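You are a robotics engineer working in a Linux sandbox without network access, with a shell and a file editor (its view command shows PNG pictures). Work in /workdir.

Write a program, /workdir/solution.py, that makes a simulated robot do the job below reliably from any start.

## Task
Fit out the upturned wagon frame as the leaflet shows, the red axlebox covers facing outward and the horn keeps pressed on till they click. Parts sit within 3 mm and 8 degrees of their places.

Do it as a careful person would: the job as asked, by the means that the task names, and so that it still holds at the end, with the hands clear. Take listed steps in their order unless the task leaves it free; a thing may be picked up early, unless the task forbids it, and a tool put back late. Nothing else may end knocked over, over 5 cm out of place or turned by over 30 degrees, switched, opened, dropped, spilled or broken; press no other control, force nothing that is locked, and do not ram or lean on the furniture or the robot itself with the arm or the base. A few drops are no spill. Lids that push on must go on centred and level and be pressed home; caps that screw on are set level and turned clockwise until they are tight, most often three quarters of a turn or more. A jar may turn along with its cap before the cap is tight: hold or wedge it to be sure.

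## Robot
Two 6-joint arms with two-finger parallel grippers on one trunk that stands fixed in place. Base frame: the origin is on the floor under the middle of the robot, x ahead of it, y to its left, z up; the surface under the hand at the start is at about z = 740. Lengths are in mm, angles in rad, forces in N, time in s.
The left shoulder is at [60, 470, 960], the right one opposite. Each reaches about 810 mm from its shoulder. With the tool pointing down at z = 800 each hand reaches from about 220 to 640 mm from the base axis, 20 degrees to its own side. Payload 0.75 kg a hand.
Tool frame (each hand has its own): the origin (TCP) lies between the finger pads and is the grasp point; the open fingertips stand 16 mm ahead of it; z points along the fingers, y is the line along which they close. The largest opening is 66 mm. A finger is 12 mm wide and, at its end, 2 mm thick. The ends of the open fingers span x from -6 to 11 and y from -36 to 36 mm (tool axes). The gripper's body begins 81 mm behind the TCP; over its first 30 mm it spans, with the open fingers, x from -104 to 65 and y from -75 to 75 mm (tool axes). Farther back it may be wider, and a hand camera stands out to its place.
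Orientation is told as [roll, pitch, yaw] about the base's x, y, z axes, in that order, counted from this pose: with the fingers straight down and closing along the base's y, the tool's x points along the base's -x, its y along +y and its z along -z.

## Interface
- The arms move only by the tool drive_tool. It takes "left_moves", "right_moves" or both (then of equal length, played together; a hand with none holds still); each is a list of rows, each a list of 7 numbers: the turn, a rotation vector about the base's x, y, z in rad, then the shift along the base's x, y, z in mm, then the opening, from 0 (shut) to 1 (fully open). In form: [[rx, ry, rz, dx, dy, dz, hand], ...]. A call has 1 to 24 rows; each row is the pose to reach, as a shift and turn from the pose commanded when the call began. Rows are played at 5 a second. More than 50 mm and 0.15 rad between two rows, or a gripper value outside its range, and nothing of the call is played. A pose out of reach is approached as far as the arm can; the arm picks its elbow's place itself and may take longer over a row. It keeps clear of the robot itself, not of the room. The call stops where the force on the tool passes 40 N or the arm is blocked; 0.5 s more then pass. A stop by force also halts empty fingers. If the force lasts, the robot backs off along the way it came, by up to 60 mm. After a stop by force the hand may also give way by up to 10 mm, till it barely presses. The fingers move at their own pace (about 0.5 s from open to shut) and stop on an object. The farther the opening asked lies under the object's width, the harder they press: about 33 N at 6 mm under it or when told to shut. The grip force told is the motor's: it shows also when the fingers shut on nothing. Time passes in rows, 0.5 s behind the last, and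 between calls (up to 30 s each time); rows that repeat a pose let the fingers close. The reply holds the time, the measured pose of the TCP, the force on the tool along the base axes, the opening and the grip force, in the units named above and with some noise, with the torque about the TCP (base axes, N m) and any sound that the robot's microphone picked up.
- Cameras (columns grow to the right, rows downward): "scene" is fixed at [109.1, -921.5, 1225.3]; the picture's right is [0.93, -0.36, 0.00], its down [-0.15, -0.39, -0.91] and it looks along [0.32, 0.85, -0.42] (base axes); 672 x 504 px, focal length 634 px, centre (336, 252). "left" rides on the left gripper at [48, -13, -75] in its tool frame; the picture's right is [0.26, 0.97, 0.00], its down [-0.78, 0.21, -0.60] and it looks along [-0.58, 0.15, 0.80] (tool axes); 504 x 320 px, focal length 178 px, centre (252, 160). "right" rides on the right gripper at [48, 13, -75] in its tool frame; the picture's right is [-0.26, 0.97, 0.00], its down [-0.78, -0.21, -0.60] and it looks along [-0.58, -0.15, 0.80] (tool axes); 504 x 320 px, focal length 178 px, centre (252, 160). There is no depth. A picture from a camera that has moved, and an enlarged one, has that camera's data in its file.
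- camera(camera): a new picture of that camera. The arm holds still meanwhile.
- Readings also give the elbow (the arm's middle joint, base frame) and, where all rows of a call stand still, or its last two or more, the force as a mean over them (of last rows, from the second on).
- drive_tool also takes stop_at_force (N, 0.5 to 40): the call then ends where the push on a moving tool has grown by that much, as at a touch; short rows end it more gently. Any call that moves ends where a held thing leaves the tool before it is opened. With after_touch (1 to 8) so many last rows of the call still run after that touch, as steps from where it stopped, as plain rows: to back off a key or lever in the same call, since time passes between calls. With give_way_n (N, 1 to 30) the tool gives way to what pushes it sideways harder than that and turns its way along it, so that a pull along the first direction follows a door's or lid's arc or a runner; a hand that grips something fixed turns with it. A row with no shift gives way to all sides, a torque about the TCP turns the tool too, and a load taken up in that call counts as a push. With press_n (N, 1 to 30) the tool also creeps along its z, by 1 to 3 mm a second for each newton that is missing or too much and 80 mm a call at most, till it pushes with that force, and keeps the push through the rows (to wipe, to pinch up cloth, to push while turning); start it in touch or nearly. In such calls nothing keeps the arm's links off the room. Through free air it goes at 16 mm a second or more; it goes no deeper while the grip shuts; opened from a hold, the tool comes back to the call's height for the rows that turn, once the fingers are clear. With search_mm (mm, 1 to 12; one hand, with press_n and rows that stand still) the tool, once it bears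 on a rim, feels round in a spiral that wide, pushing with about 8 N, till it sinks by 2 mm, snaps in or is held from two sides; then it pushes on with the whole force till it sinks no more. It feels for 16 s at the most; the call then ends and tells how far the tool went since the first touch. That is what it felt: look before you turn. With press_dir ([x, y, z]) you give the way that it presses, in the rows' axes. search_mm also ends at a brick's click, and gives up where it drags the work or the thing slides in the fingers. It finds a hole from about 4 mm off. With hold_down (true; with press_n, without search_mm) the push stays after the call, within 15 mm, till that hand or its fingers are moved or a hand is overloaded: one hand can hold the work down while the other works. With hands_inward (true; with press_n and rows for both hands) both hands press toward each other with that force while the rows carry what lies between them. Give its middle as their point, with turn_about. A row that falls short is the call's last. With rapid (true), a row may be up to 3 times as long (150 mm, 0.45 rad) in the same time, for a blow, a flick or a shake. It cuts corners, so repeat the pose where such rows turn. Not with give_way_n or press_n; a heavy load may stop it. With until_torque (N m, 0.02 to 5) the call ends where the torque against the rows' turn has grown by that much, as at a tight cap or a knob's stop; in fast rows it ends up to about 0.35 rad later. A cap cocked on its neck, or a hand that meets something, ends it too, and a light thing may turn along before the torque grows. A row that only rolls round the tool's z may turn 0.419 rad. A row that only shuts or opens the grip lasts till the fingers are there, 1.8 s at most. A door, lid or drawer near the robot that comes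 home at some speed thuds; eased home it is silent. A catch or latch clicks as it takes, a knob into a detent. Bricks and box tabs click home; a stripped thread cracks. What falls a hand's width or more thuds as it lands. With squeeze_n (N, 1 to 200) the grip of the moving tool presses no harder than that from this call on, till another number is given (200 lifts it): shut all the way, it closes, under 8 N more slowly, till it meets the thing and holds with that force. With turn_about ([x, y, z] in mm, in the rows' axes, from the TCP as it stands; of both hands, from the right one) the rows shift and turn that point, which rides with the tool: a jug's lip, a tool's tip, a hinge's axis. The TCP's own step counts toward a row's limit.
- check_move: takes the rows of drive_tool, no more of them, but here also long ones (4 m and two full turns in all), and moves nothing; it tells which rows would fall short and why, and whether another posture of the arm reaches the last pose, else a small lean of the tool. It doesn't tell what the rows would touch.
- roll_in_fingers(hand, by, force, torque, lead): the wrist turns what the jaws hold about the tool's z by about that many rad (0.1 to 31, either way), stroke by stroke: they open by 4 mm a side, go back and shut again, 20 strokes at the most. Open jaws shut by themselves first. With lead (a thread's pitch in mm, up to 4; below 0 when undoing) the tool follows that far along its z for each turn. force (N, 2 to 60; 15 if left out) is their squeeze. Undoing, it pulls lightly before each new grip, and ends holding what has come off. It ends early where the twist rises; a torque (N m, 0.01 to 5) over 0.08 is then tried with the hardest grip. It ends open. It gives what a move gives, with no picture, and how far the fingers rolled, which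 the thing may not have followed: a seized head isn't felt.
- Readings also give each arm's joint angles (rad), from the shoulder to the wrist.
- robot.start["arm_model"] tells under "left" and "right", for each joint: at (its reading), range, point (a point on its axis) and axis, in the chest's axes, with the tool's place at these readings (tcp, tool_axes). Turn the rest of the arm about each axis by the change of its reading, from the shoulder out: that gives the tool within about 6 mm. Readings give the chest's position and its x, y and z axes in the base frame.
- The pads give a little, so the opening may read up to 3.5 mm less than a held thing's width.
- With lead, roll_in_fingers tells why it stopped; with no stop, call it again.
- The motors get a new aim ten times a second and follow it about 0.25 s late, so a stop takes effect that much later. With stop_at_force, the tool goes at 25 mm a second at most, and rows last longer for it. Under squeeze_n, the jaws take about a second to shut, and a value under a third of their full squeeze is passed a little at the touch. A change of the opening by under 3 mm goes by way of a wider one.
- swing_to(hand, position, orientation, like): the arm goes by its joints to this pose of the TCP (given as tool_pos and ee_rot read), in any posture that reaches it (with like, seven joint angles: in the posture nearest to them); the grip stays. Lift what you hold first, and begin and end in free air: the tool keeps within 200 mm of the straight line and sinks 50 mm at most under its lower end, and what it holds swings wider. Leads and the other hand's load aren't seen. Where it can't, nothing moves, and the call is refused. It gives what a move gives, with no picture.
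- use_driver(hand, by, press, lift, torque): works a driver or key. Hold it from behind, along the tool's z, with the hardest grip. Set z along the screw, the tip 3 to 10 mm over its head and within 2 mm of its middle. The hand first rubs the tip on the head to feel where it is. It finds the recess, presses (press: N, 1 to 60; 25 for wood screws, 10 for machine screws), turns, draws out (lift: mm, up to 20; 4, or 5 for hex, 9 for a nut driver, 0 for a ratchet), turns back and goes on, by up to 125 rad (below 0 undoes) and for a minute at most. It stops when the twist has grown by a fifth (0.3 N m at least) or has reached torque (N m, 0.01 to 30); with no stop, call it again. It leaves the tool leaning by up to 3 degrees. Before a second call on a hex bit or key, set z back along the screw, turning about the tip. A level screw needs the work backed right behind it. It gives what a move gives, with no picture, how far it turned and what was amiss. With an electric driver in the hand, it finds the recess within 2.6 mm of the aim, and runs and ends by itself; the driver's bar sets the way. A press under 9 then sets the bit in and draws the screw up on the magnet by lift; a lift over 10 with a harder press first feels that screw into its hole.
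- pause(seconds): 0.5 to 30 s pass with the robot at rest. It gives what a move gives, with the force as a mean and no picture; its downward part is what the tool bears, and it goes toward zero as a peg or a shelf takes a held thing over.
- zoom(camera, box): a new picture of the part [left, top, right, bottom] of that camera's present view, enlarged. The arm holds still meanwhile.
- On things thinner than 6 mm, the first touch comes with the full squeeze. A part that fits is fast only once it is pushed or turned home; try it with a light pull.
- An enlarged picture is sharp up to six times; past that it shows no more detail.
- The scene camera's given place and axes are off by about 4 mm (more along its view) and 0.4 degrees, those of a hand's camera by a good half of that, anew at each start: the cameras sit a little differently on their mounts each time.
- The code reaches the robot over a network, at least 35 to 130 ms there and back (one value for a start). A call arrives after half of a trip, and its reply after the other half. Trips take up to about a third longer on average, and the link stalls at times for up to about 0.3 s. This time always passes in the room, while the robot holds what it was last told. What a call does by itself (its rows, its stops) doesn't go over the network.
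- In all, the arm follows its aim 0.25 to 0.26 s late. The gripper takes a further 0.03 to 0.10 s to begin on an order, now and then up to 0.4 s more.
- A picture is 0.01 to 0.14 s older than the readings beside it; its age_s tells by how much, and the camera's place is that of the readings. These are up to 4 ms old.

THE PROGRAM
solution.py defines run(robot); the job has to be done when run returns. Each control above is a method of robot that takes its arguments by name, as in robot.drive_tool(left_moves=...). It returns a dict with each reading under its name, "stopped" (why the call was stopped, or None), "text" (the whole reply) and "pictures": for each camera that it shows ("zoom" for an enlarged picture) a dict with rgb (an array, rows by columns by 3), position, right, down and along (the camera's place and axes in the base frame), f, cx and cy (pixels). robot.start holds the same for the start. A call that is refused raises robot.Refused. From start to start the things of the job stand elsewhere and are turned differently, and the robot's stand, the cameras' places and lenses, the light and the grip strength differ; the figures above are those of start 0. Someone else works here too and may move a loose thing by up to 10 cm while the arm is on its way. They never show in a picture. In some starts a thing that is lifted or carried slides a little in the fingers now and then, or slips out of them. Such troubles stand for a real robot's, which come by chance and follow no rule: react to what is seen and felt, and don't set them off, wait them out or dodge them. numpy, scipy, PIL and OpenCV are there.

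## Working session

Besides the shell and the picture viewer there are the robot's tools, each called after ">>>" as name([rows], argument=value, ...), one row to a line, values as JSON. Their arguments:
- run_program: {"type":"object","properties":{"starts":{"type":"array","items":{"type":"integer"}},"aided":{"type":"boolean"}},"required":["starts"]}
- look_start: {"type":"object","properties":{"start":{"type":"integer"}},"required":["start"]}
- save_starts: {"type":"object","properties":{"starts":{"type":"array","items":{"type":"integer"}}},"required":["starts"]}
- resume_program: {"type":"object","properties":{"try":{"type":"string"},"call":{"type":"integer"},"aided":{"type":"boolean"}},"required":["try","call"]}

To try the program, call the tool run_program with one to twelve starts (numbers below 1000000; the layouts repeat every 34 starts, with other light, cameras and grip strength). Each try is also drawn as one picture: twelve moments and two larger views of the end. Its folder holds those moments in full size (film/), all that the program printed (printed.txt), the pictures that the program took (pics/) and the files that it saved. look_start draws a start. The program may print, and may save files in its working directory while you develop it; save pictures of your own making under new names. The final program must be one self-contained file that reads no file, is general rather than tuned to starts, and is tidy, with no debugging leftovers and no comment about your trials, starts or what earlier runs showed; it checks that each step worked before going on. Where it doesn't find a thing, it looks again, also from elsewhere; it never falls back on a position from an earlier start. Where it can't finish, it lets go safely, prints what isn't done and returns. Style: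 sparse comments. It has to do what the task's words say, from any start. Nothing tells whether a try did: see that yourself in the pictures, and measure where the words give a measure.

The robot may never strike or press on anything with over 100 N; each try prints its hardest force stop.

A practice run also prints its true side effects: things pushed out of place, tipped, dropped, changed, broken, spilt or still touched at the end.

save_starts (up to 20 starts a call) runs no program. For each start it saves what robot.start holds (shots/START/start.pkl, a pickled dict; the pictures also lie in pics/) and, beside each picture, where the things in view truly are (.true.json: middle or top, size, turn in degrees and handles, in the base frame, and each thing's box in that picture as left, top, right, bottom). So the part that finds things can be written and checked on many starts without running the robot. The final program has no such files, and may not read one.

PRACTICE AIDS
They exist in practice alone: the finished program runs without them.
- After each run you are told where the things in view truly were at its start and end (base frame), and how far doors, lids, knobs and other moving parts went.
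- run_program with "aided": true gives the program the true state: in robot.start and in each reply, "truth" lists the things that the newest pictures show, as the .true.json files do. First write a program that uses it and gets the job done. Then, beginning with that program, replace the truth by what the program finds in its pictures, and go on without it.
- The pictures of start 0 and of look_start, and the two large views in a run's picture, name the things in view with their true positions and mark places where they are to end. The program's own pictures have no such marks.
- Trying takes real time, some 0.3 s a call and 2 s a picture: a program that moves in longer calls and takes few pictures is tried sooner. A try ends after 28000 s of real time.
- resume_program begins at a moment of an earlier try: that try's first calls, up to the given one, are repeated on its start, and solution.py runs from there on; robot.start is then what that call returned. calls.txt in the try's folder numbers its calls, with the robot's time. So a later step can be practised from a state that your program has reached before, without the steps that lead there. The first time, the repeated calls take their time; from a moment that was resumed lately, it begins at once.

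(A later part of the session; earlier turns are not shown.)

```bash
cd /workdir; cat src/a_geom.py src/b_parts.py src/c_vision.py
```

```text
import copy
import itertools
from collections import Counter
from contextlib import suppress
from functools import cache, cached_property, lru_cache

import cv2
import numpy as np
from scipy import ndimage
from scipy.optimize import least_squares, nnls
from scipy.spatial import ConvexHull
from scipy.spatial.transform import Rotation

# ---------------------------------------------------------------- poses

X, Y, Z = np.eye(3)
DEG = np.pi / 180
norm = np.linalg.norm
RANDOM = np.random.default_rng(0)


def unit(v):
    return v / np.maximum(norm(v, axis=-1, keepdims=True), 1e-12)


def rot(vector):
    return cv2.Rodrigues(np.asarray(vector, float))[0]


def rotvec(R):
    return Rotation.from_matrix(R).as_rotvec()


def pose(p=(0, 0, 0), R=np.eye(3)):
    T = np.eye(4)
    T[:3, :3], T[:3, 3] = R, p
    return T


def inv(T):
    return pose(-T[:3, :3].T @ T[:3, 3], T[:3, :3].T)


def at(T, points):
    return np.asarray(points, float) @ T[:3, :3].T + T[:3, 3]


def shifted(T, by):
    return pose(T[:3, 3] + by, T[:3, :3])


def moved(T, step):
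    """T shifted by step[:3] and turned about its own origin by step[3:]."""
    return pose(T[:3, 3] + step[:3], rot(step[3:]) @ T[:3, :3])


def step_to(A, B):
    return np.r_[B[:3, 3] - A[:3, 3], rotvec(B[:3, :3] @ A[:3, :3].T)]


def wrap(a):
    return (a + np.pi) % (2 * np.pi) - np.pi


def heading(v):
    return np.arctan2(v[1], v[0])


def angle(a, b):
    return np.arccos(np.clip(unit(a) @ unit(b), -1, 1))


# ---------------------------------------------------------------- shapes

def box(x, y, z):
    return np.array(list(itertools.product(x, y, z)), float)


def circle(r, z, n=32):
    a = np.arange(n) * 2 * np.pi / n
    return np.c_[r * np.cos(a), r * np.sin(a), np.full(n, z)]


def lathe(*profile, n=32):
    return np.vstack([circle(r, z, n) for r, z in profile])


def crossing(low, high, eye, rays):
    """The indices of the rays that pass through a box."""
    rays = np.where(np.abs(rays) < 1e-9, 1e-9, rays)
    a, b = (low - eye) / rays, (high - eye) / rays
    return np.flatnonzero(np.minimum(a, b).max(1) <= np.maximum(a, b).min(1))


class Solid:
    """The convex hull of some points."""

    def __init__(self, points, paint):
        hull = ConvexHull(points)
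        self.paint = paint
        self.corners = points[hull.vertices]
        self.low, self.high = points.min(0), points.max(0)
        self.planes = hull.equations[np.unique(np.round(hull.equations, 4) + 0.0, axis=0, return_index=True)[1]]
        self.faces = points[hull.simplices]
        self.edges = []
        for i, (corners, neighbours) in enumerate(zip(hull.simplices, hull.neighbors)):
            for k, j in enumerate(neighbours):
                n1, n2 = hull.equations[[i, j], :3]
                if i < j and n1 @ n2 < 0.99999:
                    self.edges.append((*points[np.delete(corners, k)], n1, n2))

    def distance(self, points):
        return (points @ self.planes[:, :3].T + self.planes[:, 3]).max(1)

    def entry(self, eye, rays, grow=0.0):
        """Where along each ray the solid begins, in ray lengths; inf for a miss."""
        out = np.full(len(rays), np.inf)
        near = crossing(self.low - grow, self.high + grow, eye, rays)
        if len(near):
            speed = rays[near] @ self.planes[:, :3].T
            speed[np.abs(speed) < 1e-9] = 1e-9
            t = (grow - self.planes[:, 3] - self.planes[:, :3] @ eye) / speed
            first = np.where(speed < 0, t, -np.inf).max(1)
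            last = np.where(speed > 0, t, np.inf).min(1)
            out[near] = np.where((first < last) & (last > 0), first, np.inf)
        return out


class Shape:
    """Convex solids, with points along all edges that a camera may see."""

    def __init__(self, solids, loops=(), spacing=0.5):
        self.solids = [Solid(np.asarray(points, float), paint) for points, paint in solids]
        self.corners = np.vstack([s.corners for s in self.solids])
        self.hull = self.corners[ConvexHull(self.corners).vertices]
        self.low, self.high = self.hull.min(0), self.hull.max(0)
        self.bounds = box(*zip(self.low, self.high))
        edges = [(*e, k) for k, s in enumerate(self.solids) for e in s.edges]
        edges += [(a, b, n, n, -1) for loop, n in loops for a, b in zip(loop, np.roll(loop, 1, 0))]
        a, b, n1, n2, owner = (np.array(column) for column in zip(*edges))
        count = np.ceil(norm(b - a, axis=1) / spacing).astype(int)
        e = np.repeat(np.arange(len(a)), count)
        part = np.concatenate([(np.arange(n) + 0.5) / n for n in count])
        P, along = a[e] + (b - a)[e] * part[:, None], unit(b - a)[e]
        keep = (owner[e] < 0) | ~self._seams(P, along, n1[e], n2[e], owner[e])
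        e = e[keep]
        self.P, self.along, self.n1, self.n2, self.owner = P[keep], along[keep], n1[e], n2[e], owner[e]
        self.length = (norm(b - a, axis=1) / count)[e]
        self.round = ((self.n1 * self.n2).sum(1) > 0.94) & (self.owner >= 0)
        self.rank = np.arange(len(e)) * 0.618034 % 1

    def _seams(self, P, along, n1, n2, owner):
        """Edge points that are buried, or where a face runs on flush in the same paint."""
        seam = np.zeros(len(P), bool)
        paints = np.array([s.paint for s in self.solids])[owner]
        for k, solid in enumerate(self.solids):
            near = np.flatnonzero((owner != k) & ((P > solid.low - 0.1) & (P < solid.high + 0.1)).all(1))
            seam[near] |= solid.distance(P[near] + 0.02 * unit(n1[near] + n2[near])) < 0
            for n, other in ((n1[near], n2[near]), (n2[near], n1[near])):
                on = np.cross(n, along[near])
                beyond = P[near] + 0.05 * on * np.sign((on * other).sum(1))[:, None]
                flush = (solid.distance(beyond - 0.01 * n) < 0) & (solid.distance(beyond + 0.01 * n) > 0)
                seam[near] |= flush & (paints[near] == solid.paint)
        return seam

    def subset(self, which):
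        """Some of the solids, as an obstacle."""
        other = copy.copy(self)
        other.solids = self.solids[which]
        return other

    def outline(self, eye):
        """Edge points turned toward the eye: indices and places."""
        to_eye = eye - self.P
        f1, f2 = (to_eye * self.n1).sum(1) > 0, (to_eye * self.n2).sum(1) > 0
        i = np.flatnonzero(np.where(self.round, f1 != f2, f1 | f2))
        return i, self.P[i]

    def hides(self, eye, points, grow=-0.03):
        hidden = np.zeros(len(points), bool)
        near = crossing(self.low - grow, self.high + grow, eye, points - eye)
        if len(near):
            rays = points[near] - eye
            first = np.min([solid.entry(eye, rays, grow) for solid in self.solids], 0)
            hidden[near] = first < 1 - 0.1 / norm(rays, axis=1)
        return hidden

    def skin(self, spacing):
        """Points all over the surface."""
        points = [self.corners]
        for a, b, c in np.vstack([solid.faces for solid in self.solids]):
            n = int(1.5 * max(norm(b - a), norm(c - a), norm(c - b)) / spacing) + 1
            i, j = np.triu_indices(n + 1)
            points.append(a + np.outer(i / n, b - a) + np.outer((j - i) / n, c - a))
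        points = np.vstack(points)
        return points[np.unique(np.round(points / spacing), axis=0, return_index=True)[1]]

    def distance(self, points, reach=30.0):
        out = np.full(len(points), float(reach))
        for solid in self.solids:
            gap = norm(np.maximum(0, np.maximum(solid.low - points, points - solid.high)), axis=1)
            near = np.flatnonzero(gap < np.maximum(out, 1e-6))
            if len(near):
                d = solid.distance(points[near])
                out[near] = np.minimum(out[near], np.where(gap[near] > 0, np.maximum(d, gap[near]), d))
        return out
# ---------------------------------------------------------------- the kit and the gripper, in mm

SIGNS = list(itertools.product((1, -1), repeat=2))
ORDER = ("buffer", "cylinder", "spring", "axlebox", "wheelset", "keep")
AXLE, SIDE, END = 65.0, 66.0, 125.0


def frame_shape():
    solids = [(box((-END, END), (-78, 78), (0, 6)), "wood"), (lathe((20.4, 6), (20.4, 15)), "grey")]
    loops = [(circle(16.4, 15.01), Z)]
    for s in (1, -1):
        solids += [(box((s * 113, s * END), (-78, 78), (6, 34)), "red"),
                   (box((-113, 113), (s * 59, s * 73), (6, 22)), "grey"),
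                   (box((s * 24, s * 30), (-59, 59), (6, 15)), "grey"),
                   (box((s * END, s * 142), (-2, 2), (8, 22)), "black")]
    for s, t in SIGNS:
        seat = np.array([s * AXLE, t * SIDE, 0])
        solids.append((lathe((3.7, 22), (3.7, 28.8), (2.5, 30), n=20) + seat, "steel"))
        loops += [(circle(r, 0)[:, [2, 0, 1]] + [s * (END + 0.05), t * 44, 20], s * X) for r in (5.7, 9.2)]
        for k in (1, -1):
            horn = [box((k * 10.4, k * 18), (-2, 2), (22, 65.5)), box((k * 11.6, k * 16.8), (-0.8, 0.8), (68,))]
            stay = [box((k * 18, k * 36.1), (-1.55, 1.55), (22,)), box((k * 18,), (-1.55, 1.55), (52,))]
            solids += [(np.vstack(horn) + seat, "grey"), (np.vstack(stay) + seat, "grey")]
    return Shape(solids, loops, spacing=1.0)


def axlebox_shape():
    solids = [(box((-3.35, 3.35), (-8, 8), (-10, -1.2)), "bronze"),
              (box((-5.55, 5.55), (6.2, 8), (-1.2, 10)), "bronze"),
              (lathe((6.4, 8), (6.4, 9.6), (5.7, 10.6))[:, [0, 2, 1]] + Z, "red")]
    for s in (1, -1):
        cheek = [box((s * 3.35, s * 10), (-8, 8), (-10, 6.4)), box((s * 5.55, s * 10), (-8, 8), (10,))]
        solids.append((np.vstack(cheek), "bronze"))
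    for s, t in SIGNS:
        lip = [box((s * 10, s * 13.5), (t * 2.45, t * 8), (-7.5, 10)), box((s * 10, s * 13.5), (t * 3.9, t * 8), (-10,))]
        solids.append((np.vstack(lip), "bronze"))
    return Shape(solids)


def wheelset_shape():
    solids, loops = [(lathe((6, -41.7), (6, 41.7)), "steel")], []
    for s in (1, -1):
        solids += [(lathe((31.3, s * 41.7), (31.3, s * 43.2), n=64), "steel"),
                   (lathe((29.2, s * 43.2), (28.4, s * 50.4), n=64), "wheel"),
                   (lathe((6, s * 50.4), (6, s * 56.4)), "steel"),
                   (lathe((2.9, s * 56.4), (2.9, s * 70.8), n=20), "steel")]
        loops += [(circle(24.8, s * 41.69, 64), -s * Z), (circle(24.8, s * 50.41, 64), s * Z)]
    return Shape(solids, loops, spacing=1.0)


def finger_shape(side):
    def section(x, y, z):
        return box(x, np.array(y) * side, (z,))

    tip, neck = section((-1.6, 8.46), (0, 1.46), 16), section((-21.25, 18.82), (5.5, 26.1), -38)
    bulge = [section((-24, 27), (6, 28), -43), section((-29, 30), (7, 29), -52), section((-25, 25), (8, 29), -63)]
    return Shape([(np.vstack([tip, neck]), "black"), (np.vstack([neck, *bulge]), "black"),
                  (box((-22, 22), (8 * side, 29 * side), (-80, -63)), "black")], spacing=0.7)


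FRAME = frame_shape()
FLOOR, IRONWORK = FRAME.subset(slice(1)), FRAME.subset(slice(1, None))
SHAPES = {
    "buffer": Shape([(lathe((2.7, -27.5), (4, -26.2), (4, -12)), "steel"), (lathe((12, -12), (12, -10)), "black"),
                     (lathe((8.25, -10), (7.6, 10)), "black"), (lathe((5, 10), (5, 17.4)), "steel"),
                     (lathe((12, 17.4), (12, 19.5)), "steel")]),
    "cylinder": Shape([(lathe((14.5, -16), (16, -14.5), (16, 9), n=48), "black"),
                       (lathe((17.4, 9), (17.4, 11), n=48), "black"),
                       (lathe((15, 11), (15, 15), (2.5, 18)), "black"), (lathe((2.5, 18), (2.5, 26), n=20), "steel")]),
    "spring": Shape([(lathe((5.2, -8.8), (5.7, -8), (5.7, 8), (5.2, 8.8), n=24), "blue")]),
    "axlebox": axlebox_shape(),
    "wheelset": wheelset_shape(),
    "keep": Shape([(box((-22, 22), (-6, 6), (-6, 6)), "black")]
                  + [(lathe((3.1, 6), (3.1, 7.2), (2.4, 8.1), n=6) + s * 14.4 * X, "steel") for s in (1, -1)],
                  [(box((-19.9, 19.9), (-3.65, 3.65), (-6.01,))[[0, 1, 3, 2]], -Z)]),
}
BOARD = Shape([(box((-150, 150), (-110, 110), (0, 10)), "wood")], spacing=2.0)
BOARD_TOP = Shape([(box((-148.5, 148.5), (-108.5, 108.5), (9.9, 10)), "wood")], spacing=20.0)
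PEGS = Shape([(lathe((4.5, 10), (4.5, 18), n=8) + [x, 74.5, 0], "wood") for x in (55, -3.5, -62, -120.5)], spacing=4.0)
LEAFLET = Shape([(np.vstack([box((0, 230), (-212, 212), (0,)), box((147,), (-212, 212), (267,))]), "white")], spacing=20.0)
FINGERS = {side: finger_shape(side) for side in (1, -1)}
PALM = Shape([(box((-33, 33), (-76, 76), (-110, -79)), "black"), (box((-40, 26), (-28, 28), (-215, -110)), "black"),
              (box((33, 66), (-27, 27), (-98, -72)), "black"), (box((-114, -40), (-23, 23), (-150, -100)), "black")],
             spacing=4.0)


def places(kind):
    """Where the parts of a kind end, in the frame's axes."""
    if kind == "buffer":
        return [pose((s * (END + 12), t * 44, 20), rot(s * 90 * DEG * Y)) for s, t in SIGNS]
    if kind == "cylinder":
        return [pose((0, 0, 22))]
    if kind == "wheelset":
        return [pose((s * AXLE, 0, 51.7), rot(90 * DEG * X)) for s in (1, -1)]
    height = {"spring": 31, "axlebox": 50, "keep": 67}[kind]
    return [pose((s * AXLE, t * SIDE, height), rot((t < 0) * np.pi * Z)) for s, t in SIGNS]


def way_in(kind, place):
    return -place[:3, 2] if kind == "buffer" else -Z


PLACES = {kind: places(kind) for kind in SHAPES}
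ENTRY = {"spring": 9, "cylinder": 9, "axlebox": 28, "wheelset": 19, "keep": 7, "buffer": 15.5}
HOVER = {"spring": 64, "cylinder": 25, "axlebox": 44, "wheelset": 36, "keep": 23, "buffer": 33}
PUSH = {"spring": 8, "cylinder": 10, "axlebox": 11, "wheelset": 10, "keep": 18, "buffer": 5}  # N
SLIDE = {"spring": 5, "cylinder": 5, "axlebox": 12, "wheelset": 6, "keep": 1.5, "buffer": 2}  # goes home alone from there


def fingers_at(T, width):
    return [(shape, T @ pose(side * width / 2 * Y)) for side, shape in FINGERS.items()]


FINGER_SKINS = {side: np.vstack([fine[fine[:, 2] > -12], coarse[coarse[:, 2] <= -12]])
                for side, shape in FINGERS.items() for fine, coarse in [(shape.skin(2.5), shape.skin(5))]}
PALM_SKIN = PALM.skin(12)
SKINS = {kind: shape.skin(5) for kind, shape in SHAPES.items()}


def finger_skin(width):
    return np.vstack([skin + side * width / 2 * Y for side, skin in FINGER_SKINS.items()])
# ---------------------------------------------------------------- fitting shapes to pictures

def chroma(rgb):
    c = np.log(rgb + 4)
    return c[..., 0] - c[..., 1], c[..., 2] - c[..., 1]


def white_balance(rgb):
    """Gains that give the bench and the boards their usual hues."""
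    rgb = cv2.GaussianBlur(np.asarray(rgb, np.float32), (0, 0), 1.0)
    a, b = chroma(rgb)
    bench = (a < 0) & (b < -0.07) & (rgb[..., 1] > 50)
    if bench.sum() < 2000:
        return np.ones(3)
    return np.exp([-0.19 - np.median(a[bench]), 0, -0.19 - np.median(b[bench])])


PAINTS = {
    "green": lambda a, b, v: (a < -0.07) & (b < -0.08) & (b > 1.4 * a - 0.15) & (v > 32),
    "wood": lambda a, b, v: (a > 0.07) & (b < -0.08) & (a - b < 0.7) & (abs(b + 1.15 * a) < 0.13) & (v > 45),
    "red": lambda a, b, v: (a > 0.42) & (a + 1.15 * b > 0.3),
    "bronze": lambda a, b, v: (a > 0) & (b < 0.1 * a - 0.42) & (a + 1.15 * b < 0.3) & (v > 14),
    "blue": lambda a, b, v: (b > 0.12) & (b - a > 0.3 + 4 / (v + 4)),
    "grey": lambda a, b, v: (abs(a) < 0.13) & (b > -0.06) & (b < 0.27) & (v > 35),
    "white": lambda a, b, v: (abs(a) < 0.12) & (abs(b) < 0.1) & (v > 140),
    "black": lambda a, b, v: (abs(a) < 0.2) & (b > -0.09) & (b - a < 0.3) & (v < 115) | (v < 30) & (abs(b - a) < 0.4),
}


class View:
    def __init__(self, picture, T=None, fingers=(), gains=1.0):
        self.source, self.gains = picture, np.float32(gains)
        self.f = picture["f"]
        self.centre = np.array([picture["cx"], picture["cy"]]) - 0.5
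        self.size = np.array(picture["rgb"].shape[1::-1])
        self.T = camera_pose(picture) if T is None else T
        self.fingers = fingers

    def seen_from(self, T):
        return View(self.source, T, (), self.gains)

    @property
    def rgb(self):
        return np.float32(self.source["rgb"]) * self.gains

    @property
    @lru_cache(maxsize=4)
    def smooth(self):
        return cv2.GaussianBlur(self.rgb, (0, 0), 0.7)

    @property
    @lru_cache(maxsize=2)
    def hues(self):
        rgb = cv2.GaussianBlur(self.rgb, (0, 0), 1.0)
        return *chroma(rgb), rgb[..., 1]

    @cached_property
    def free(self):
        return ~self.covered(self.fingers, 1.5)

    def covered(self, things, grow=0.0, before=2000.0, step=4):
        """The pixels behind which these things lie, up to some distance."""
        pixels = np.stack(np.meshgrid(*(np.arange(step / 2, n + step / 2, step) for n in self.size)), -1)
        far = self.eye + before * unit(self.rays(pixels.reshape(-1, 2)))
        mask = np.zeros(len(far), bool)
        for shape, T in things:
            mask |= shape.hides(at(inv(T), self.eye), at(inv(T), far), grow)
        return np.kron(mask.reshape(pixels.shape[:2]), np.ones((step, step), bool))[:self.size[1], :self.size[0]]

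    @lru_cache(maxsize=24)
    def mask(self, paints):
        return np.any([PAINTS[paint](*self.hues) for paint in paints.split()], 0) & self.free

    @lru_cache(maxsize=32)
    def gap(self, paints):
        """Each pixel's distance from these paints."""
        return cv2.distanceTransform(np.uint8(~self.mask(paints)), cv2.DIST_L2, 3)

    @property
    def eye(self):
        return self.T[:3, 3]

    def project(self, points):
        c = (points - self.eye) @ self.T[:3, :3]
        return self.centre + self.f * c[..., :2] / np.maximum(c[..., 2:], 1e-3)

    def rays(self, pixels):
        xy = (np.asarray(pixels, float) - self.centre) / self.f
        return xy @ self.T[:3, :2].T + self.T[:3, 2]

    def on_level(self, pixels, z):
        rays = self.rays(pixels)
        return self.eye + rays * ((z - self.eye[2]) / np.minimum(rays[..., 2:], -1e-3))

    def shows(self, pixels, margin=0):
        return ((pixels >= margin) & (pixels <= self.size - 1 - margin)).all(-1)

    def sees(self, pixels):
        x, y = np.moveaxis(np.clip(pixels + 0.5, 0, self.size - 1).astype(int), -1, 0)
        return self.shows(pixels) & self.free[y, x]


def camera_pose(picture):
    u, _, vt = np.linalg.svd(np.array([picture[k] for k in ("right", "down", "along")]).T)
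    return pose(picture["position"], u @ vt)


def sample(image, pixels):
    pixels = np.asarray(pixels, np.float32)
    return cv2.remap(image, pixels[..., 0], pixels[..., 1], cv2.INTER_LINEAR, borderMode=cv2.BORDER_REPLICATE)


def visible_edges(shape, T, view, blockers=(), gap=3.0):
    """Edge points (in the shape's axes) that the view shows, and their normals in the picture."""
    eye = at(inv(T), view.eye)
    i, P = shape.outline(eye)
    u = view.project(at(T, P))
    run = view.project(at(T, P + shape.along[i] * shape.length[i, None])) - u
    keep = np.flatnonzero(view.shows(u, 3) & (shape.rank[i] * gap < norm(run, axis=1)))
    for other, place, grow in [(*finger, 0.8) for finger in view.fingers] + list(blockers):
        back = inv(place)
        keep = keep[~other.hides(at(back, view.eye), at(back @ T, P[keep]), grow)]
    keep = keep[~shape.hides(eye, P[keep])]
    return P[keep], unit(run[keep]) @ [[0, 1], [-1, 0]]


def find_edges(view, u, normal, reach):
    """The strongest steps of colour across each point: offsets in pixels and weights."""
    s = np.arange(-np.ceil(reach) - 2, np.ceil(reach) + 2.1, 0.5 if reach < 6 else 1.0)
    line = u[:, None] + normal[:, None] * s[:, None]
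    side = (normal @ [[0, 1], [-1, 0]])[:, None] * 1.3
    profile = (sample(view.smooth, line - side) + sample(view.smooth, line) + sample(view.smooth, line + side)) / 3
    ds = s[1] - s[0]
    g = norm(profile[:, 2:] - profile[:, :-2], axis=2) / (2 * ds)
    a, b, c = g[:, :-2], g[:, 1:-1], g[:, 2:]
    offset = s[2:-2] + ds * np.clip((a - c) / np.minimum(2 * (a - 2 * b + c), -1e-6), -0.5, 0.5)
    level = 2.0 + 0.04 * profile[:, 2:-2].mean(2)
    weight = np.where((b > a) & (b >= c), b ** 2 / (b ** 2 + (2 * level) ** 2) * (b > 0.6 * level), 0)
    best = np.argsort(-weight, axis=1)[:, :4]
    return np.take_along_axis(offset, best, 1), np.take_along_axis(weight, best, 1)


def belief(mm, degrees, axes=np.eye(3)):
    """Information matrix of a pose that is known this well along the given axes."""
    A = np.kron(np.eye(2), axes)
    return A @ np.diag(np.r_[np.ones(3) * mm, np.ones(3) * degrees * DEG] ** -2.0) @ A.T


class Fit:
    def __init__(self, T, score=0.0, count=0, info=np.zeros((6, 6))):
        self.T, self.score, self.count, self.info = T, score, count, info


def slopes(view, points, normal):
    """How many pixels the points go along the normals for a millimetre along each axis."""
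    c = (points - view.eye) @ view.T[:3, :3]
    depth = -(normal * c[..., :2]).sum(-1, keepdims=True) / c[..., 2:]
    return np.concatenate([normal + 0 * depth, depth], -1) * (view.f / c[..., 2:]) @ view.T[:3, :3].T


def fit(shape, T, views, blockers=(), prior=belief(30, 20), reaches=(8, 4, 2), anchor=None, gap=3.0, slack=0.001):
    """Moves the shape till its edges lie on those of the pictures. The score is the share that does.
    Each picture may be shifted by about slack degrees."""
    anchor = T if anchor is None else anchor
    shifts = np.zeros((len(views), 2))
    stiffness = np.repeat([(slack * DEG * view.f) ** -2 for view in views], 2)
    for reach in reaches:
        found = []
        for k, view in enumerate(views):
            P, normal = visible_edges(shape, T, view, blockers, gap)
            if len(P) > 3:
                u = view.project(at(T, P)) + shifts[k]
                found.append((k, P, normal, u, *find_edges(view, u, normal, reach)))
        if not found:
            return Fit(T)
        for sigma in np.geomspace(0.6 * reach, max(0.25 * reach, 0.6), 5):
            info, matched = np.diag(np.r_[np.zeros(6), stiffness]), []
            pull = np.r_[prior @ step_to(T, anchor), -stiffness * shifts.ravel()]
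            for k, P, normal, u, offset, weight in found:
                W = at(T, P)
                miss = offset - ((views[k].project(W) + shifts[k] - u) * normal).sum(1)[:, None]
                w = weight * np.exp(-0.5 * (miss / sigma) ** 2)
                matched.append((np.minimum(3 * weight, 1) * np.exp(-0.5 * miss ** 2)).max(1))
                w /= w.sum(1, keepdims=True) + 0.15
                d = slopes(views[k], W, normal)
                J = np.c_[d, np.cross(W - T[:3, 3], d), np.kron(np.eye(len(views))[k], normal)]
                info += J.T * w.sum(1) @ J / (2 * sigma) ** 2
                pull += J.T @ (w * miss).sum(1) / (2 * sigma) ** 2
            step = np.linalg.solve(info + np.pad(prior, (0, shifts.size)), pull)
            T, shifts = moved(T, step[:6]), shifts + step[6:].reshape(-1, 2)
    matched = np.concatenate(matched)
    return Fit(T, matched.mean(), len(matched), info[:6, :6])


AROUND = circle(1, 0, 32)[:, :2]


def extent(view, mask, hidden=None):
    """How far the mask reaches in each direction, and where that is its true end."""
    y, x = np.nonzero(mask)
    if len(x) < 30:
        return np.zeros(len(AROUND)), np.zeros(len(AROUND))
    reach = np.c_[x, y] @ AROUND.T
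    shown = np.pad((view.free if hidden is None else ~hidden)[1:-1, 1:-1], 1)
    shown = cv2.erode(np.uint8(shown), np.ones((7, 7)))
    last = reach.argmax(0)
    return reach.max(0) + 0.3, np.float64(shown[y[last], x[last]])


def fit_outline(shape, poses, views, extents, prior, rounds=8):
    """Fits many poses at once to the extents of the shape's masks. Gives them and their mean misses in mm."""
    anchors, poses = poses, poses.copy()
    for scale in np.geomspace(5, 0.3, rounds):
        info = np.tile(prior, (len(poses), 1, 1))
        back = Rotation.from_matrix(anchors[:, :3, :3] @ poses[:, :3, :3].transpose(0, 2, 1)).as_rotvec()
        pull = np.c_[(anchors - poses)[:, :3, 3], back] @ prior
        arms = shape.hull @ poses[:, :3, :3].transpose(0, 2, 1)
        cost, count = 3.0, 1.0
        for view, (reach, valid) in zip(views, extents):
            reached = view.project(arms + poses[:, None, :3, 3]) @ AROUND.T
            arm = np.take_along_axis(arms, reached.argmax(1)[..., None], 1)
            d = slopes(view, arm + poses[:, None, :3, 3], AROUND)
            miss = (reach - reached.max(1)) / norm(d, axis=2)
            J = np.concatenate([unit(d), np.cross(arm, unit(d))], 2)
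            weighted = J.transpose(0, 2, 1) * (valid / (scale ** 2 + miss ** 2))[:, None]
            info, pull = info + weighted @ J, pull + (weighted @ miss[..., None])[..., 0]
            cost, count = cost + np.minimum(abs(miss), 3) @ valid, count + valid.sum()
        step = np.linalg.solve(info, pull[..., None])[..., 0]
        poses[:, :3, :3] = turns(step[:, 3:])[:, :3, :3] @ poses[:, :3, :3]
        poses[:, :3, 3] += step[:, :3]
    return poses, cost / count


def turns(vectors):
    """Poses for many rotation vectors at once."""
    poses = np.tile(np.eye(4), (len(vectors), 1, 1))
    poses[:, :3, :3] = Rotation.from_rotvec(vectors).as_matrix()
    return poses


def scatter(poses, mm, degrees):
    out = turns(RANDOM.normal(size=(len(poses), 3)) * degrees * DEG) @ poses
    out[:, :3, 3] = poses[:, :3, 3] + RANDOM.normal(size=(len(poses), 3)) * mm
    return out


def strewn(count, middle, extent, yaws=(-np.pi, np.pi)):
    poses = turns(RANDOM.uniform(*yaws, (count, 1)) * Z)
    poses[:, :3, 3] = middle + RANDOM.uniform(-1, 1, (count, 3)) * extent
    return poses


def search(cost, poses, mm, degrees, rounds=12, size=400):
    """Breeds the poses of least cost. Gives the best one and its cost."""
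    for k in range(rounds):
        best = poses[np.argsort(cost(poses))[:max(size // (5 + 4 * k), 4)]]
        shrink = 0.78 ** k * RANDOM.uniform(0.3, 1.3, (size, 1))
        poses = np.concatenate([best, scatter(best[np.arange(size) % len(best)], shrink * mm, shrink * degrees)])
    costs = cost(poses)
    return poses[costs.argmin()], costs.min()


def paint_cost(views, marks, mm):
    """How far, on average and as a share of mm, points that should show certain paints are from them."""
    def cost(poses):
        total = np.zeros(len(poses))
        for paints, points in marks.items():
            W = np.einsum("hij,nj->hni", poses[:, :3, :3], points) + poses[:, None, :3, 3]
            miss, seen = np.full(W.shape[:2], 0.004), np.full(W.shape[:2], 0.01)
            for view in views:
                u = view.project(W)
                shown = view.sees(u)
                gap = sample(view.gap(paints), u) * ((W - view.eye) @ view.T[:3, 2]) / view.f
                miss += shown * np.sqrt(np.clip(gap / mm, 0, 1))
                seen += shown
            total += (miss / seen).mean(1) / len(marks)
        return total
    return cost
```

```bash
cd /workdir; cat src/d_arm.py src/e_calibration.py src/g_bench.py
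```

```text
# ---------------------------------------------------------------- arms

DOWN = np.diag([-1.0, 1.0, -1.0])
OPEN = 66.0
TRUNK = 215.0


class Trouble(Exception):
    """A step did not work out; the scene has to be looked at anew."""


def about_z(a):
    c, s = np.cos(a), np.sin(a)
    return np.array([[c, -s, 0], [s, c, 0], [0, 0, 1]])


def about_y(a):
    c, s = np.cos(a), np.sin(a)
    return np.array([[c, 0, s], [0, 1, 0], [-s, 0, c]])


def trunk_room(poses):
    """How far the hand stays from the robot's body in each pose."""
    corners = PALM.hull @ poses[:, :3, :3].transpose(0, 2, 1) + poses[:, None, :3, 3]
    return np.maximum(corners[..., 0] - 172, corners[..., 2] - 915).min(1)


class Arm:
    """One arm. Poses are true ones: the readings corrected by the joints' offsets."""

    LOW = np.array([-2.9, -1.7, 0.0, -2.9, 0.3, -2.9])
    HIGH = np.array([2.9, 1.17, 3.0, 2.9, 2.1, 2.9])

    def __init__(self, robot, name):
        self.robot, self.name = robot, name
        self.side = 1 if name == "left" else -1
        model = robot.start["arm_model"][name]
        joints = np.array([model["point"][i] for i in (1, 3, 5)] + [model["tcp"]])
        self.shoulder = joints[0] + np.round(robot.start["chest position"])
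        self.upper, self.fore, self.hand = norm(np.diff(joints, axis=0), axis=1)
        self.stretch = self.upper + self.fore - 20  # beyond this, friction shows as a force that stops the arm
        self.crank = model["at"][3] - angle(joints[1] - joints[0], joints[2] - joints[1])
        self.offsets = np.zeros(6)
        self.opening = OPEN
        self.gains = np.ones(3)
        self.load = None
        self.note(robot.start)
        self.aim = self.q.copy()
        self.synced = False
        self.lens = robot.start["pictures"][name]
        self.mount = self.told_mount = inv(self.T) @ camera_pose(self.lens)
        self.told_shift = np.zeros(3)

    def forward(self, q):
        R = about_z(q[0])
        p = self.shoulder + R @ about_y(q[1] + self.crank)[:, 2] * self.upper
        R = R @ about_y(q[1] + q[2])
        p = p + R[:, 2] * self.fore
        R = R @ about_z(q[3]) @ about_y(q[4]) @ about_z(q[5])
        return pose(p + R[:, 2] * self.hand, R)

    def wrist(self, T):
        return T[:3, 3] - T[:3, 2] * self.hand - self.shoulder

    def joints(self, T):
        w = self.wrist(T)
        bend = np.arccos(np.clip((w @ w - self.upper ** 2 - self.fore ** 2) / (2 * self.upper * self.fore), -1, 1))
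        lift = (np.arctan2(norm(w[:2]), w[2])
                - np.arctan2(self.fore * np.sin(bend), self.upper + self.fore * np.cos(bend)))
        M = (about_z(heading(w)) @ about_y(lift + bend)).T @ T[:3, :3]
        return np.array([heading(w), lift - self.crank, bend + self.crank,
                         heading(M[:, 2]), np.arccos(np.clip(M[2, 2], -1, 1)), np.arctan2(M[2, 1], -M[2, 0])])

    def reaches(self, T, spare=0.0):
        wrist = self.wrist(T)
        if norm(wrist) > self.stretch - spare:
            return False
        if wrist[0] + self.shoulder[0] < TRUNK or trunk_room(T[None])[0] < 10:
            return False
        q = self.joints(T) - self.offsets
        margin = spare * np.array([0, 0.003, 0, 0.01, 0.005, 0.01])
        return bool(((q > self.LOW + margin) & (q < self.HIGH - margin)).all())

    def strain(self, poses):
        """How awkward each of many poses is."""
        wrists = poses[:, :3, 3] - poses[:, :3, 2] * self.hand - self.shoulder
        stretch, tilt = norm(wrists, axis=1), np.arccos(np.clip(-poses[:, 2, 2], -1, 1))
        spare, slope = self.stretch - stretch, np.arccos(wrists[:, 2] / stretch)
        upper, fore = (np.arccos(np.clip((stretch ** 2 + a ** 2 - b ** 2) / (2 * a * stretch), -1, 1))
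                       for a, b in ((self.upper, self.fore), (self.fore, self.upper)))
        forearms = unit(wrists * [1, 1, 0]) * np.sin(slope + fore)[:, None] + np.outer(np.cos(slope + fore), Z)
        bent = np.arccos(np.clip((forearms * poses[:, :3, 2]).sum(1), -1, 1)) - self.offsets[4]
        cost = (np.maximum(70 - spare, 0) / 40) ** 2 + (np.maximum(300 - stretch, 0) / 80) ** 2 + (tilt / (40 * DEG)) ** 2
        room = np.minimum(trunk_room(poses) - 10, wrists[:, 0] + self.shoulder[0] - TRUNK)
        cost += (np.maximum(25 - room, 0) / 20) ** 2 + (np.maximum(25 - spare, 0) / 12) ** 2
        within = (slope - upper - self.crank - self.offsets[1] < self.HIGH[1] - 0.01) & (bent > self.LOW[4] + 0.02)
        return np.where(within & (spare > 2) & (room > 0) & (tilt < 62 * DEG), cost, np.inf)

    def drawn_in(self, T):
        """The pose, shifted toward the shoulder if it lies too far out."""
        w = self.wrist(T)
        limit = np.sqrt(max((self.stretch - 12) ** 2 - w[2] ** 2, 1))
        return shifted(T, -unit(w * [1, 1, 0]) * max(norm(w[:2]) - limit, 0))

    @property
    def T(self):
        return self.forward(self.q + self.offsets)

    def note(self, reply):
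        R = Rotation.from_euler("xyz", reply[self.name + "_ee_rot"]).as_matrix() @ DOWN
        self.q = self.joints(pose(reply[self.name + "_tool_pos"], R))
        self.width = reply[self.name + "_gripper_width"]
        self.force = np.array(reply[self.name + "_ft_force"])
        self.reply = reply

    def lead(self, q, way):
        """What to add to the joints' aims for the arm's weight and for friction along the way they turn."""
        elbow = self.upper * np.sin(q[1] + self.crank)
        wrist = self.fore * np.sin(q[1] + q[2])
        tool = self.hand * (about_y(q[1] + q[2]) @ about_z(q[3]) @ about_y(q[4]))[0, 2]
        sag = 1e-5 * np.array([0, 4.3 * elbow + 3.9 * wrist + 1.3 * tool, 2.6 * wrist + tool, 0, 0, 0])
        if self.load and self.load.kind == "wheelset":
            sag += 1e-5 * np.array([0, 1.35 * (elbow + wrist + tool), 1.7 * (wrist + tool), 0, 0, 0])
        friction = 0.53 * np.abs(sag) + [0.002, 0.005, 0.005, 0.003, 0.003, 0.002]
        return way * friction - sag

    def play(self, aims, **options):
        """Sends the joints through these aims."""
        if not self.synced:
            self.sync()
        queue = []
        for p, q in zip([self.aim] + aims, aims):
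            step = step_to(self.forward(p), self.forward(q))
            queue += list(np.linspace(p, q, 2 + int(max(norm(step[:3]) / 42, norm(step[3:]) / 0.13)))[1:])
        while queue:
            batch, queue = queue[:24], queue[24:]
            steps = [step_to(self.forward(self.aim), self.forward(q)) for q in batch]
            rows = [[*s[3:].tolist(), *s[:3].tolist(), float(self.opening / OPEN)] for s in steps]
            self.note(self.robot.drive_tool(**{self.name + "_moves": rows}, **options))
            self.aim = batch[-1]
            if self.reply["stopped"] or any("out of reach" in key for key in self.reply):
                self.synced = False
                raise Trouble(f"{self.name} arm: {self.reply['stopped'] or 'out of reach'}")

    def sync(self):
        """Makes the commanded pose a known one, as it is not after a stop."""
        self.aim = self.q + self.lead(self.q, 0)
        T = self.forward(self.aim)
        turn = Rotation.from_matrix(T[:3, :3] @ DOWN).as_euler("xyz")
        try:
            self.note(self.robot.swing_to(hand=self.name, position=T[:3, 3].tolist(), orientation=turn.tolist()))
            self.synced = True
        except self.robot.Refused:
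            self.aim = self.q.copy()

    def path(self, start, goal, mm=20.0, degrees=5.0):
        """Joint angles along a straight line; the last joint turns the way its limits allow."""
        first, last = self.joints(start)[5], self.joints(goal)[5]
        a, b = start[:3, 2], goal[:3, 2]
        step = np.r_[goal[:3, 3] - start[:3, 3], unit(np.cross(a, b)) * angle(a, b)]
        roll = last - first - wrap(heading(self.wrist(goal)) - heading(self.wrist(start)))
        n = int(max(norm(step[:3]) / mm, np.hypot(angle(a, b), roll) / (degrees * DEG))) + 1
        return [np.r_[self.joints(moved(start, step * t))[:5], first + (last - first) * t] - self.offsets
                for t in np.arange(1, n + 1) / n]

    def follow(self, path, **options):
        self.play([q + self.lead(q, np.clip((q - p) / 0.001, -1, 1)) for p, q in zip([self.q] + path, path)], **options)

    def line(self, goal, mm=20.0, degrees=5.0, **options):
        self.follow(self.path(self.T, goal, mm, degrees), **options)

    def nudge(self, shift, mm=4.0):
        """Shifts the commanded pose. Any turn of it would scatter the tool by a millimetre."""
        start, n = self.forward(self.aim), int(norm(shift) / mm) + 1
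        self.play([self.joints(shifted(start, shift * (i + 1) / n)) for i in range(n)])

    def softness(self, way):
        """How far the waist (rad) and the tool (mm) give way to a newton."""
        lever = np.cross(self.T[:3, 3] - self.shoulder, way)[2]
        return lever / 9e4, 0.6 + lever ** 2 / 9e4

    def shove(self, way, newtons):
        """Pushes harder on what holds the tool back, without pushing sideways."""
        aim = self.joints(shifted(self.forward(self.aim), 0.6 * newtons * way))
        aim[0] += newtons * self.softness(way)[0]
        self.play([(self.aim + aim) / 2, aim])

    def rock(self):
        """Sways shoulder and elbow through their friction, so that a load that has caught can find its way."""
        middle = self.lead(self.q, 0)
        sway = 2 * (middle - self.lead(self.q, np.sign(self.aim - self.q - middle)))
        self.play([self.aim + sway * [0, *corner, 0, 0, 0] for corner in ((1, 0), (1, 1), (0, 1), (0, 0)) for _ in range(4)])

    def course(self, goal, way):
        """The directions in which the three big joints carry the tool as it goes this way, and the slant
        that keeps all three of them turning."""
        q = self.joints(goal)
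        levers = unit(np.array([self.wrist(self.forward(q + 1e-4 * e)) - self.wrist(goal) for e in np.eye(6)[:3]])).T
        shares = np.linalg.solve(levers, way)
        levers *= np.where(shares > [0.02, -0.1, -0.1], 1, -1)
        slanted = levers @ np.maximum(abs(shares), (0.16, 0.45, 0.45))
        return levers, slanted / (slanted @ way) - way

    def creep(self, goal, way, gain=0.7, most=15.0):
        """A step toward the goal in which no joint turns back against its friction. Gives its length along the way."""
        levers, miss = self.course(goal, way)[0], (goal - self.T)[:3, 3]
        wanted = way * np.clip(miss @ way, 0, most) + np.clip(gain * (miss - way * (miss @ way)), -3.5, 3.5)
        step = levers @ nnls(levers, wanted)[0]
        self.nudge(step)
        return step @ way

    def glide(self, goal, way, length, within):
        """Comes in on the goal with the play of all joints taken up, and anew if it ends farther beside it than so."""
        def station(left):
            return shifted(goal, -way * left - slant * min(0.85 * left, 4.5 + 0.7 * max(left + 14 - length, 0)))

        slant, trim = self.course(goal, way)[1], np.zeros(3)
        for _ in range(3):
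            gate, start, path = self.joints(shifted(station(length), trim)), self.T, []
            turning = np.clip((self.joints(shifted(station(length), trim + way + slant)) - gate) / 0.0002, -1, 1)
            run_up = gate - turning * [0.006, 0.014, 0.022, 0.004, 0.02, 0]
            if (goal - start)[:3, 3] @ way < length - 22:
                start = shifted(goal, (10 - length) * way)
                path = self.path(self.T, start, 8)
            self.follow(path + self.path(start, self.forward(run_up)) + list(np.linspace(run_up, gate, 5)[1:] - self.offsets))
            trim = np.clip(trim + (station(length) - self.T)[:3, 3], -12, 12)
            for left in (46, 39, 30, 21, 14, 9, 5, 2, 0):
                if left < length - 2:
                    before = self.T
                    if self.creep(station(left), way, 0.75) - (self.T - before)[:3, 3] @ way > 7:
                        raise Trouble(f"something holds the {self.name} hand back")
            trace("glided", (self.T - goal)[:3, 3] @ about_z(heading(self.wrist(goal))), trim @ about_z(heading(self.wrist(goal))), norm(self.wrist(goal)))
            if norm(np.cross((self.T - goal)[:3, 3], way)) < within:
                break

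    def jaws(self, opening, rows=2, **options):
        self.opening = min(opening, OPEN)
        if not self.synced:
            self.sync()
        self.play([self.aim] * rows, **options)

    def rest(self, seconds=0.5):
        self.note(self.robot.pause(seconds=seconds))
        return self.forward(self.q)

    def camera(self, T=None):
        """The hand camera's geometry with the tool at T."""
        return View(self.lens, (self.T if T is None else T) @ self.mount)

    def look(self, pixel=None, zoom=1.0):
        """A picture, enlarged about the pixel if one is given."""
        if pixel is None:
            picture = self.robot.camera(camera=self.name)["pictures"][self.name]
        else:
            size = np.array(self.lens["rgb"].shape[1::-1])
            half = size / zoom / 2
            middle = np.clip(pixel, half, size - half)
            corners = np.round(np.r_[middle - half, middle + half]).astype(int)
            picture = self.robot.zoom(camera=self.name, box=corners.tolist())["pictures"]["zoom"]
        view = self.view(picture)
        self.q = view.q
        return view

    def view(self, picture):
        q = self.joints(shifted(camera_pose(picture), -self.told_shift) @ inv(self.told_mount))
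        T = self.forward(q + self.offsets)
        view = View(picture, T @ self.mount, fingers_at(T, self.width), self.gains)
        view.q = q
        return view

    def look_at(self, point, span):
        """A picture that shows about span mm around the point."""
        camera = self.camera()
        depth = (point - camera.eye) @ camera.T[:3, 2]
        zoom = camera.size[1] / camera.f * depth ** 2 / norm(point - camera.eye) / span
        return self.look(camera.project(point), np.clip(zoom, 1, 6))
# ---------------------------------------------------------------- calibration

TABLE = 740.0


def on_table(x, y, yaw):
    return pose((x, y, TABLE), about_z(yaw))


def fit_told(arm, readings, views):
    """The told places of the camera and of the tool differ by one shift in the room and one on the hand."""
    rows = np.vstack([np.c_[np.eye(3), T[:3, :3]] for T in readings] + [0.15 * np.eye(3, 6)])
    gaps = np.ravel([view.source["position"] - T[:3, 3] for T, view in zip(readings, views)] + [0 * Z])
    both = np.linalg.lstsq(rows, gaps, rcond=None)[0]
    arm.told_shift, arm.told_mount = both[:3], pose(both[3:], arm.told_mount[:3, :3])


def fit_mount(arm, views):
    """Finds where the camera sits on the hand from the outline of the open fingers."""
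    tips = Shape([(at(T, shape.solids[0].corners), "black") for shape, T in fingers_at(np.eye(4), OPEN)])
    tips.round[:] = True
    tips.rank[tips.P[:, 2] < -24] = np.inf
    views = [view.seen_from(arm.told_mount) for view in views]
    prior, home = belief(3, 0.1), np.eye(4)
    best = Fit(home)
    for shift in sorted(itertools.product((-4, 0, 4), repeat=3), key=norm):
        found = fit(tips, pose(shift), views, prior=prior, reaches=(14, 9, 5, 3, 2), anchor=home, gap=5)
        best = max(best, found, key=lambda f: f.score)
        if best.score > 0.94:
            break
    arm.mount = arm.finger_mount = inv(best.T) @ arm.told_mount
    return best


def fit_offsets(sightings, targets):
    """Sets the joints' offsets so that the sightings (arm, view, target's name, fit) agree on things flat on the table.
    Corrects the targets' poses too, and tells how far off each sighting remains."""
    arms, names = list(dict.fromkeys(s[0] for s in sightings)), list(dict.fromkeys(s[2] for s in sightings))
    floor = np.diag(np.r_[[0.2] * 3, [0.07 * DEG] * 3] ** 2)
    scales = [np.linalg.inv(np.linalg.cholesky(np.linalg.inv(s[3].info + belief(50, 50)) + floor)) for s in sightings]

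    def unpack(x):
        for arm, own in zip(arms, x[:8 * len(arms)].reshape(-1, 8)):
            arm.offsets = own[:6].copy()
            arm.mount = pose(12 * Z, rot([*own[6:], 0])) @ pose(-12 * Z) @ arm.finger_mount
        targets.update({name: on_table(*place) for name, place in zip(names, x[8 * len(arms):].reshape(-1, 3))})

    def misses(x):
        unpack(x)
        out = [scale @ step_to(found.T, view.T @ inv(arm.forward(view.q + arm.offsets) @ arm.mount) @ targets[name])
               for (arm, view, name, found), scale in zip(sightings, scales)]
        return np.r_[np.ravel(out), x[:8 * len(arms)] / np.tile([1, 1, 1, 3, 3, 3, 0.2, 0.2], len(arms)) / DEG]

    start = np.r_[np.ravel([[*arm.offsets, 0, 0] for arm in arms]),
                  np.ravel([[*targets[name][:2, 3], heading(targets[name][:, 0])] for name in names])]
    result = least_squares(misses, start, x_scale="jac", loss="soft_l1", f_scale=2, ftol=1e-4)
    return norm(misses(result.x)[:6 * len(sightings)].reshape(-1, 6), axis=1)
# ---------------------------------------------------------------- what is known of the bench

class Part:
    def __init__(self, kind, T):
        self.kind, self.T, self.shape = kind, T, SHAPES[kind]
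        self.bias = 0.0  # how much higher than it stands the nearest arm sees it

    @property
    def middle(self):
        return self.T[:3, 3]


class Bench:
    def __init__(self):
        self.frame = self.leaflet = self.outline = None
        self.boards = {}
        self.parts = []
        self.stalls = []  # where wheelsets have stood on a board; there is no room for them elsewhere
        self.fitted = set()
        self.hints = []  # kinds and last poses of parts that have to be looked at again

    def wagon(self, frame=None):
        frame = self.frame if frame is None else frame
        if frame is None:
            return []
        return [(FRAME, frame)] + [(SHAPES[kind], frame @ PLACES[kind][i]) for kind, i in self.fitted]

    def wooden(self):
        return [(BOARD, T) for T in self.boards.values()] + [(FLOOR, self.frame)]

    def known(self):
        """All that is no ground for a part to lie on."""
        return [(IRONWORK, self.frame), *self.wagon()[1:], *self.loose(), (LEAFLET, self.leaflet)]

    def fixtures(self):
        pegs = [(PEGS, self.boards["right"])] if "right" in self.boards else []
        return [(BOARD, T) for T in self.boards.values()] + pegs + ([] if self.leaflet is None else [(LEAFLET, self.leaflet)])

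    def loose(self, without=None):
        return [(part.shape, part.T) for part in self.parts if part is not without]

    def things(self, without=None):
        return self.wagon() + self.fixtures() + self.loose(without)

    def off_boards(self, points):
        """The distance from the nearest board, below 0 on one."""
        gaps = [(abs(at(inv(T), points)[..., :2]) - BOARD.high[:2]).max(-1) for T in self.boards.values()]
        return np.min(gaps + [np.full(points.shape[:-1], 500.0)], 0)

    def height(self, points):
        return TABLE + np.where(self.off_boards(points) < 0, BOARD.high[2], 6.0 * self.on_frame(points))

    def on_frame(self, points):
        return (abs(at(inv(self.frame), points)[..., :2]) < (END, 78)).all(-1)

    def inside(self, points):
        """The distance from the table's edge."""
        return -(points[..., :2] @ self.outline[:, :2].T + self.outline[:, 2]).max(-1)

    def add(self, kind, T):
        part = Part(kind, T)
        points = at(T, SKINS[kind])
        ground = np.where(self.off_boards(points) < -1.5, self.height(points), TABLE)
        gap = (points[:, 2] - ground).min()
        if abs(gap) < 4.5:
            part.T, part.bias = shifted(T, -gap * Z), gap
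        if kind == "wheelset" and self.off_boards(part.middle) < 0:
            self.stalls.append(part.T)
        self.parts.append(part)
        return part

    def missing(self, kind):
        known = [k for k, _ in self.fitted] + [part.kind for part in self.parts]
        return len(PLACES[kind]) - known.count(kind)


def clearance(points, things, reach=20.0):
    least = reach
    low, high = points.min(0) - reach, points.max(0) + reach
    for shape, T in things:
        corners = at(T, shape.bounds)
        first, last = corners.min(0), corners.max(0)
        if (first < high).all() and (last > low).all():
            near = points[((points > first - reach) & (points < last + reach)).all(1)]
            if len(near):
                least = min(least, shape.distance(at(inv(T), near), max(least, 0.1)).min())
    return least


def gap(points, things, reach=20.0):
    """The clearance from things and from the table."""
    return min(clearance(points, things, reach), points[:, 2].min() - TABLE)
```

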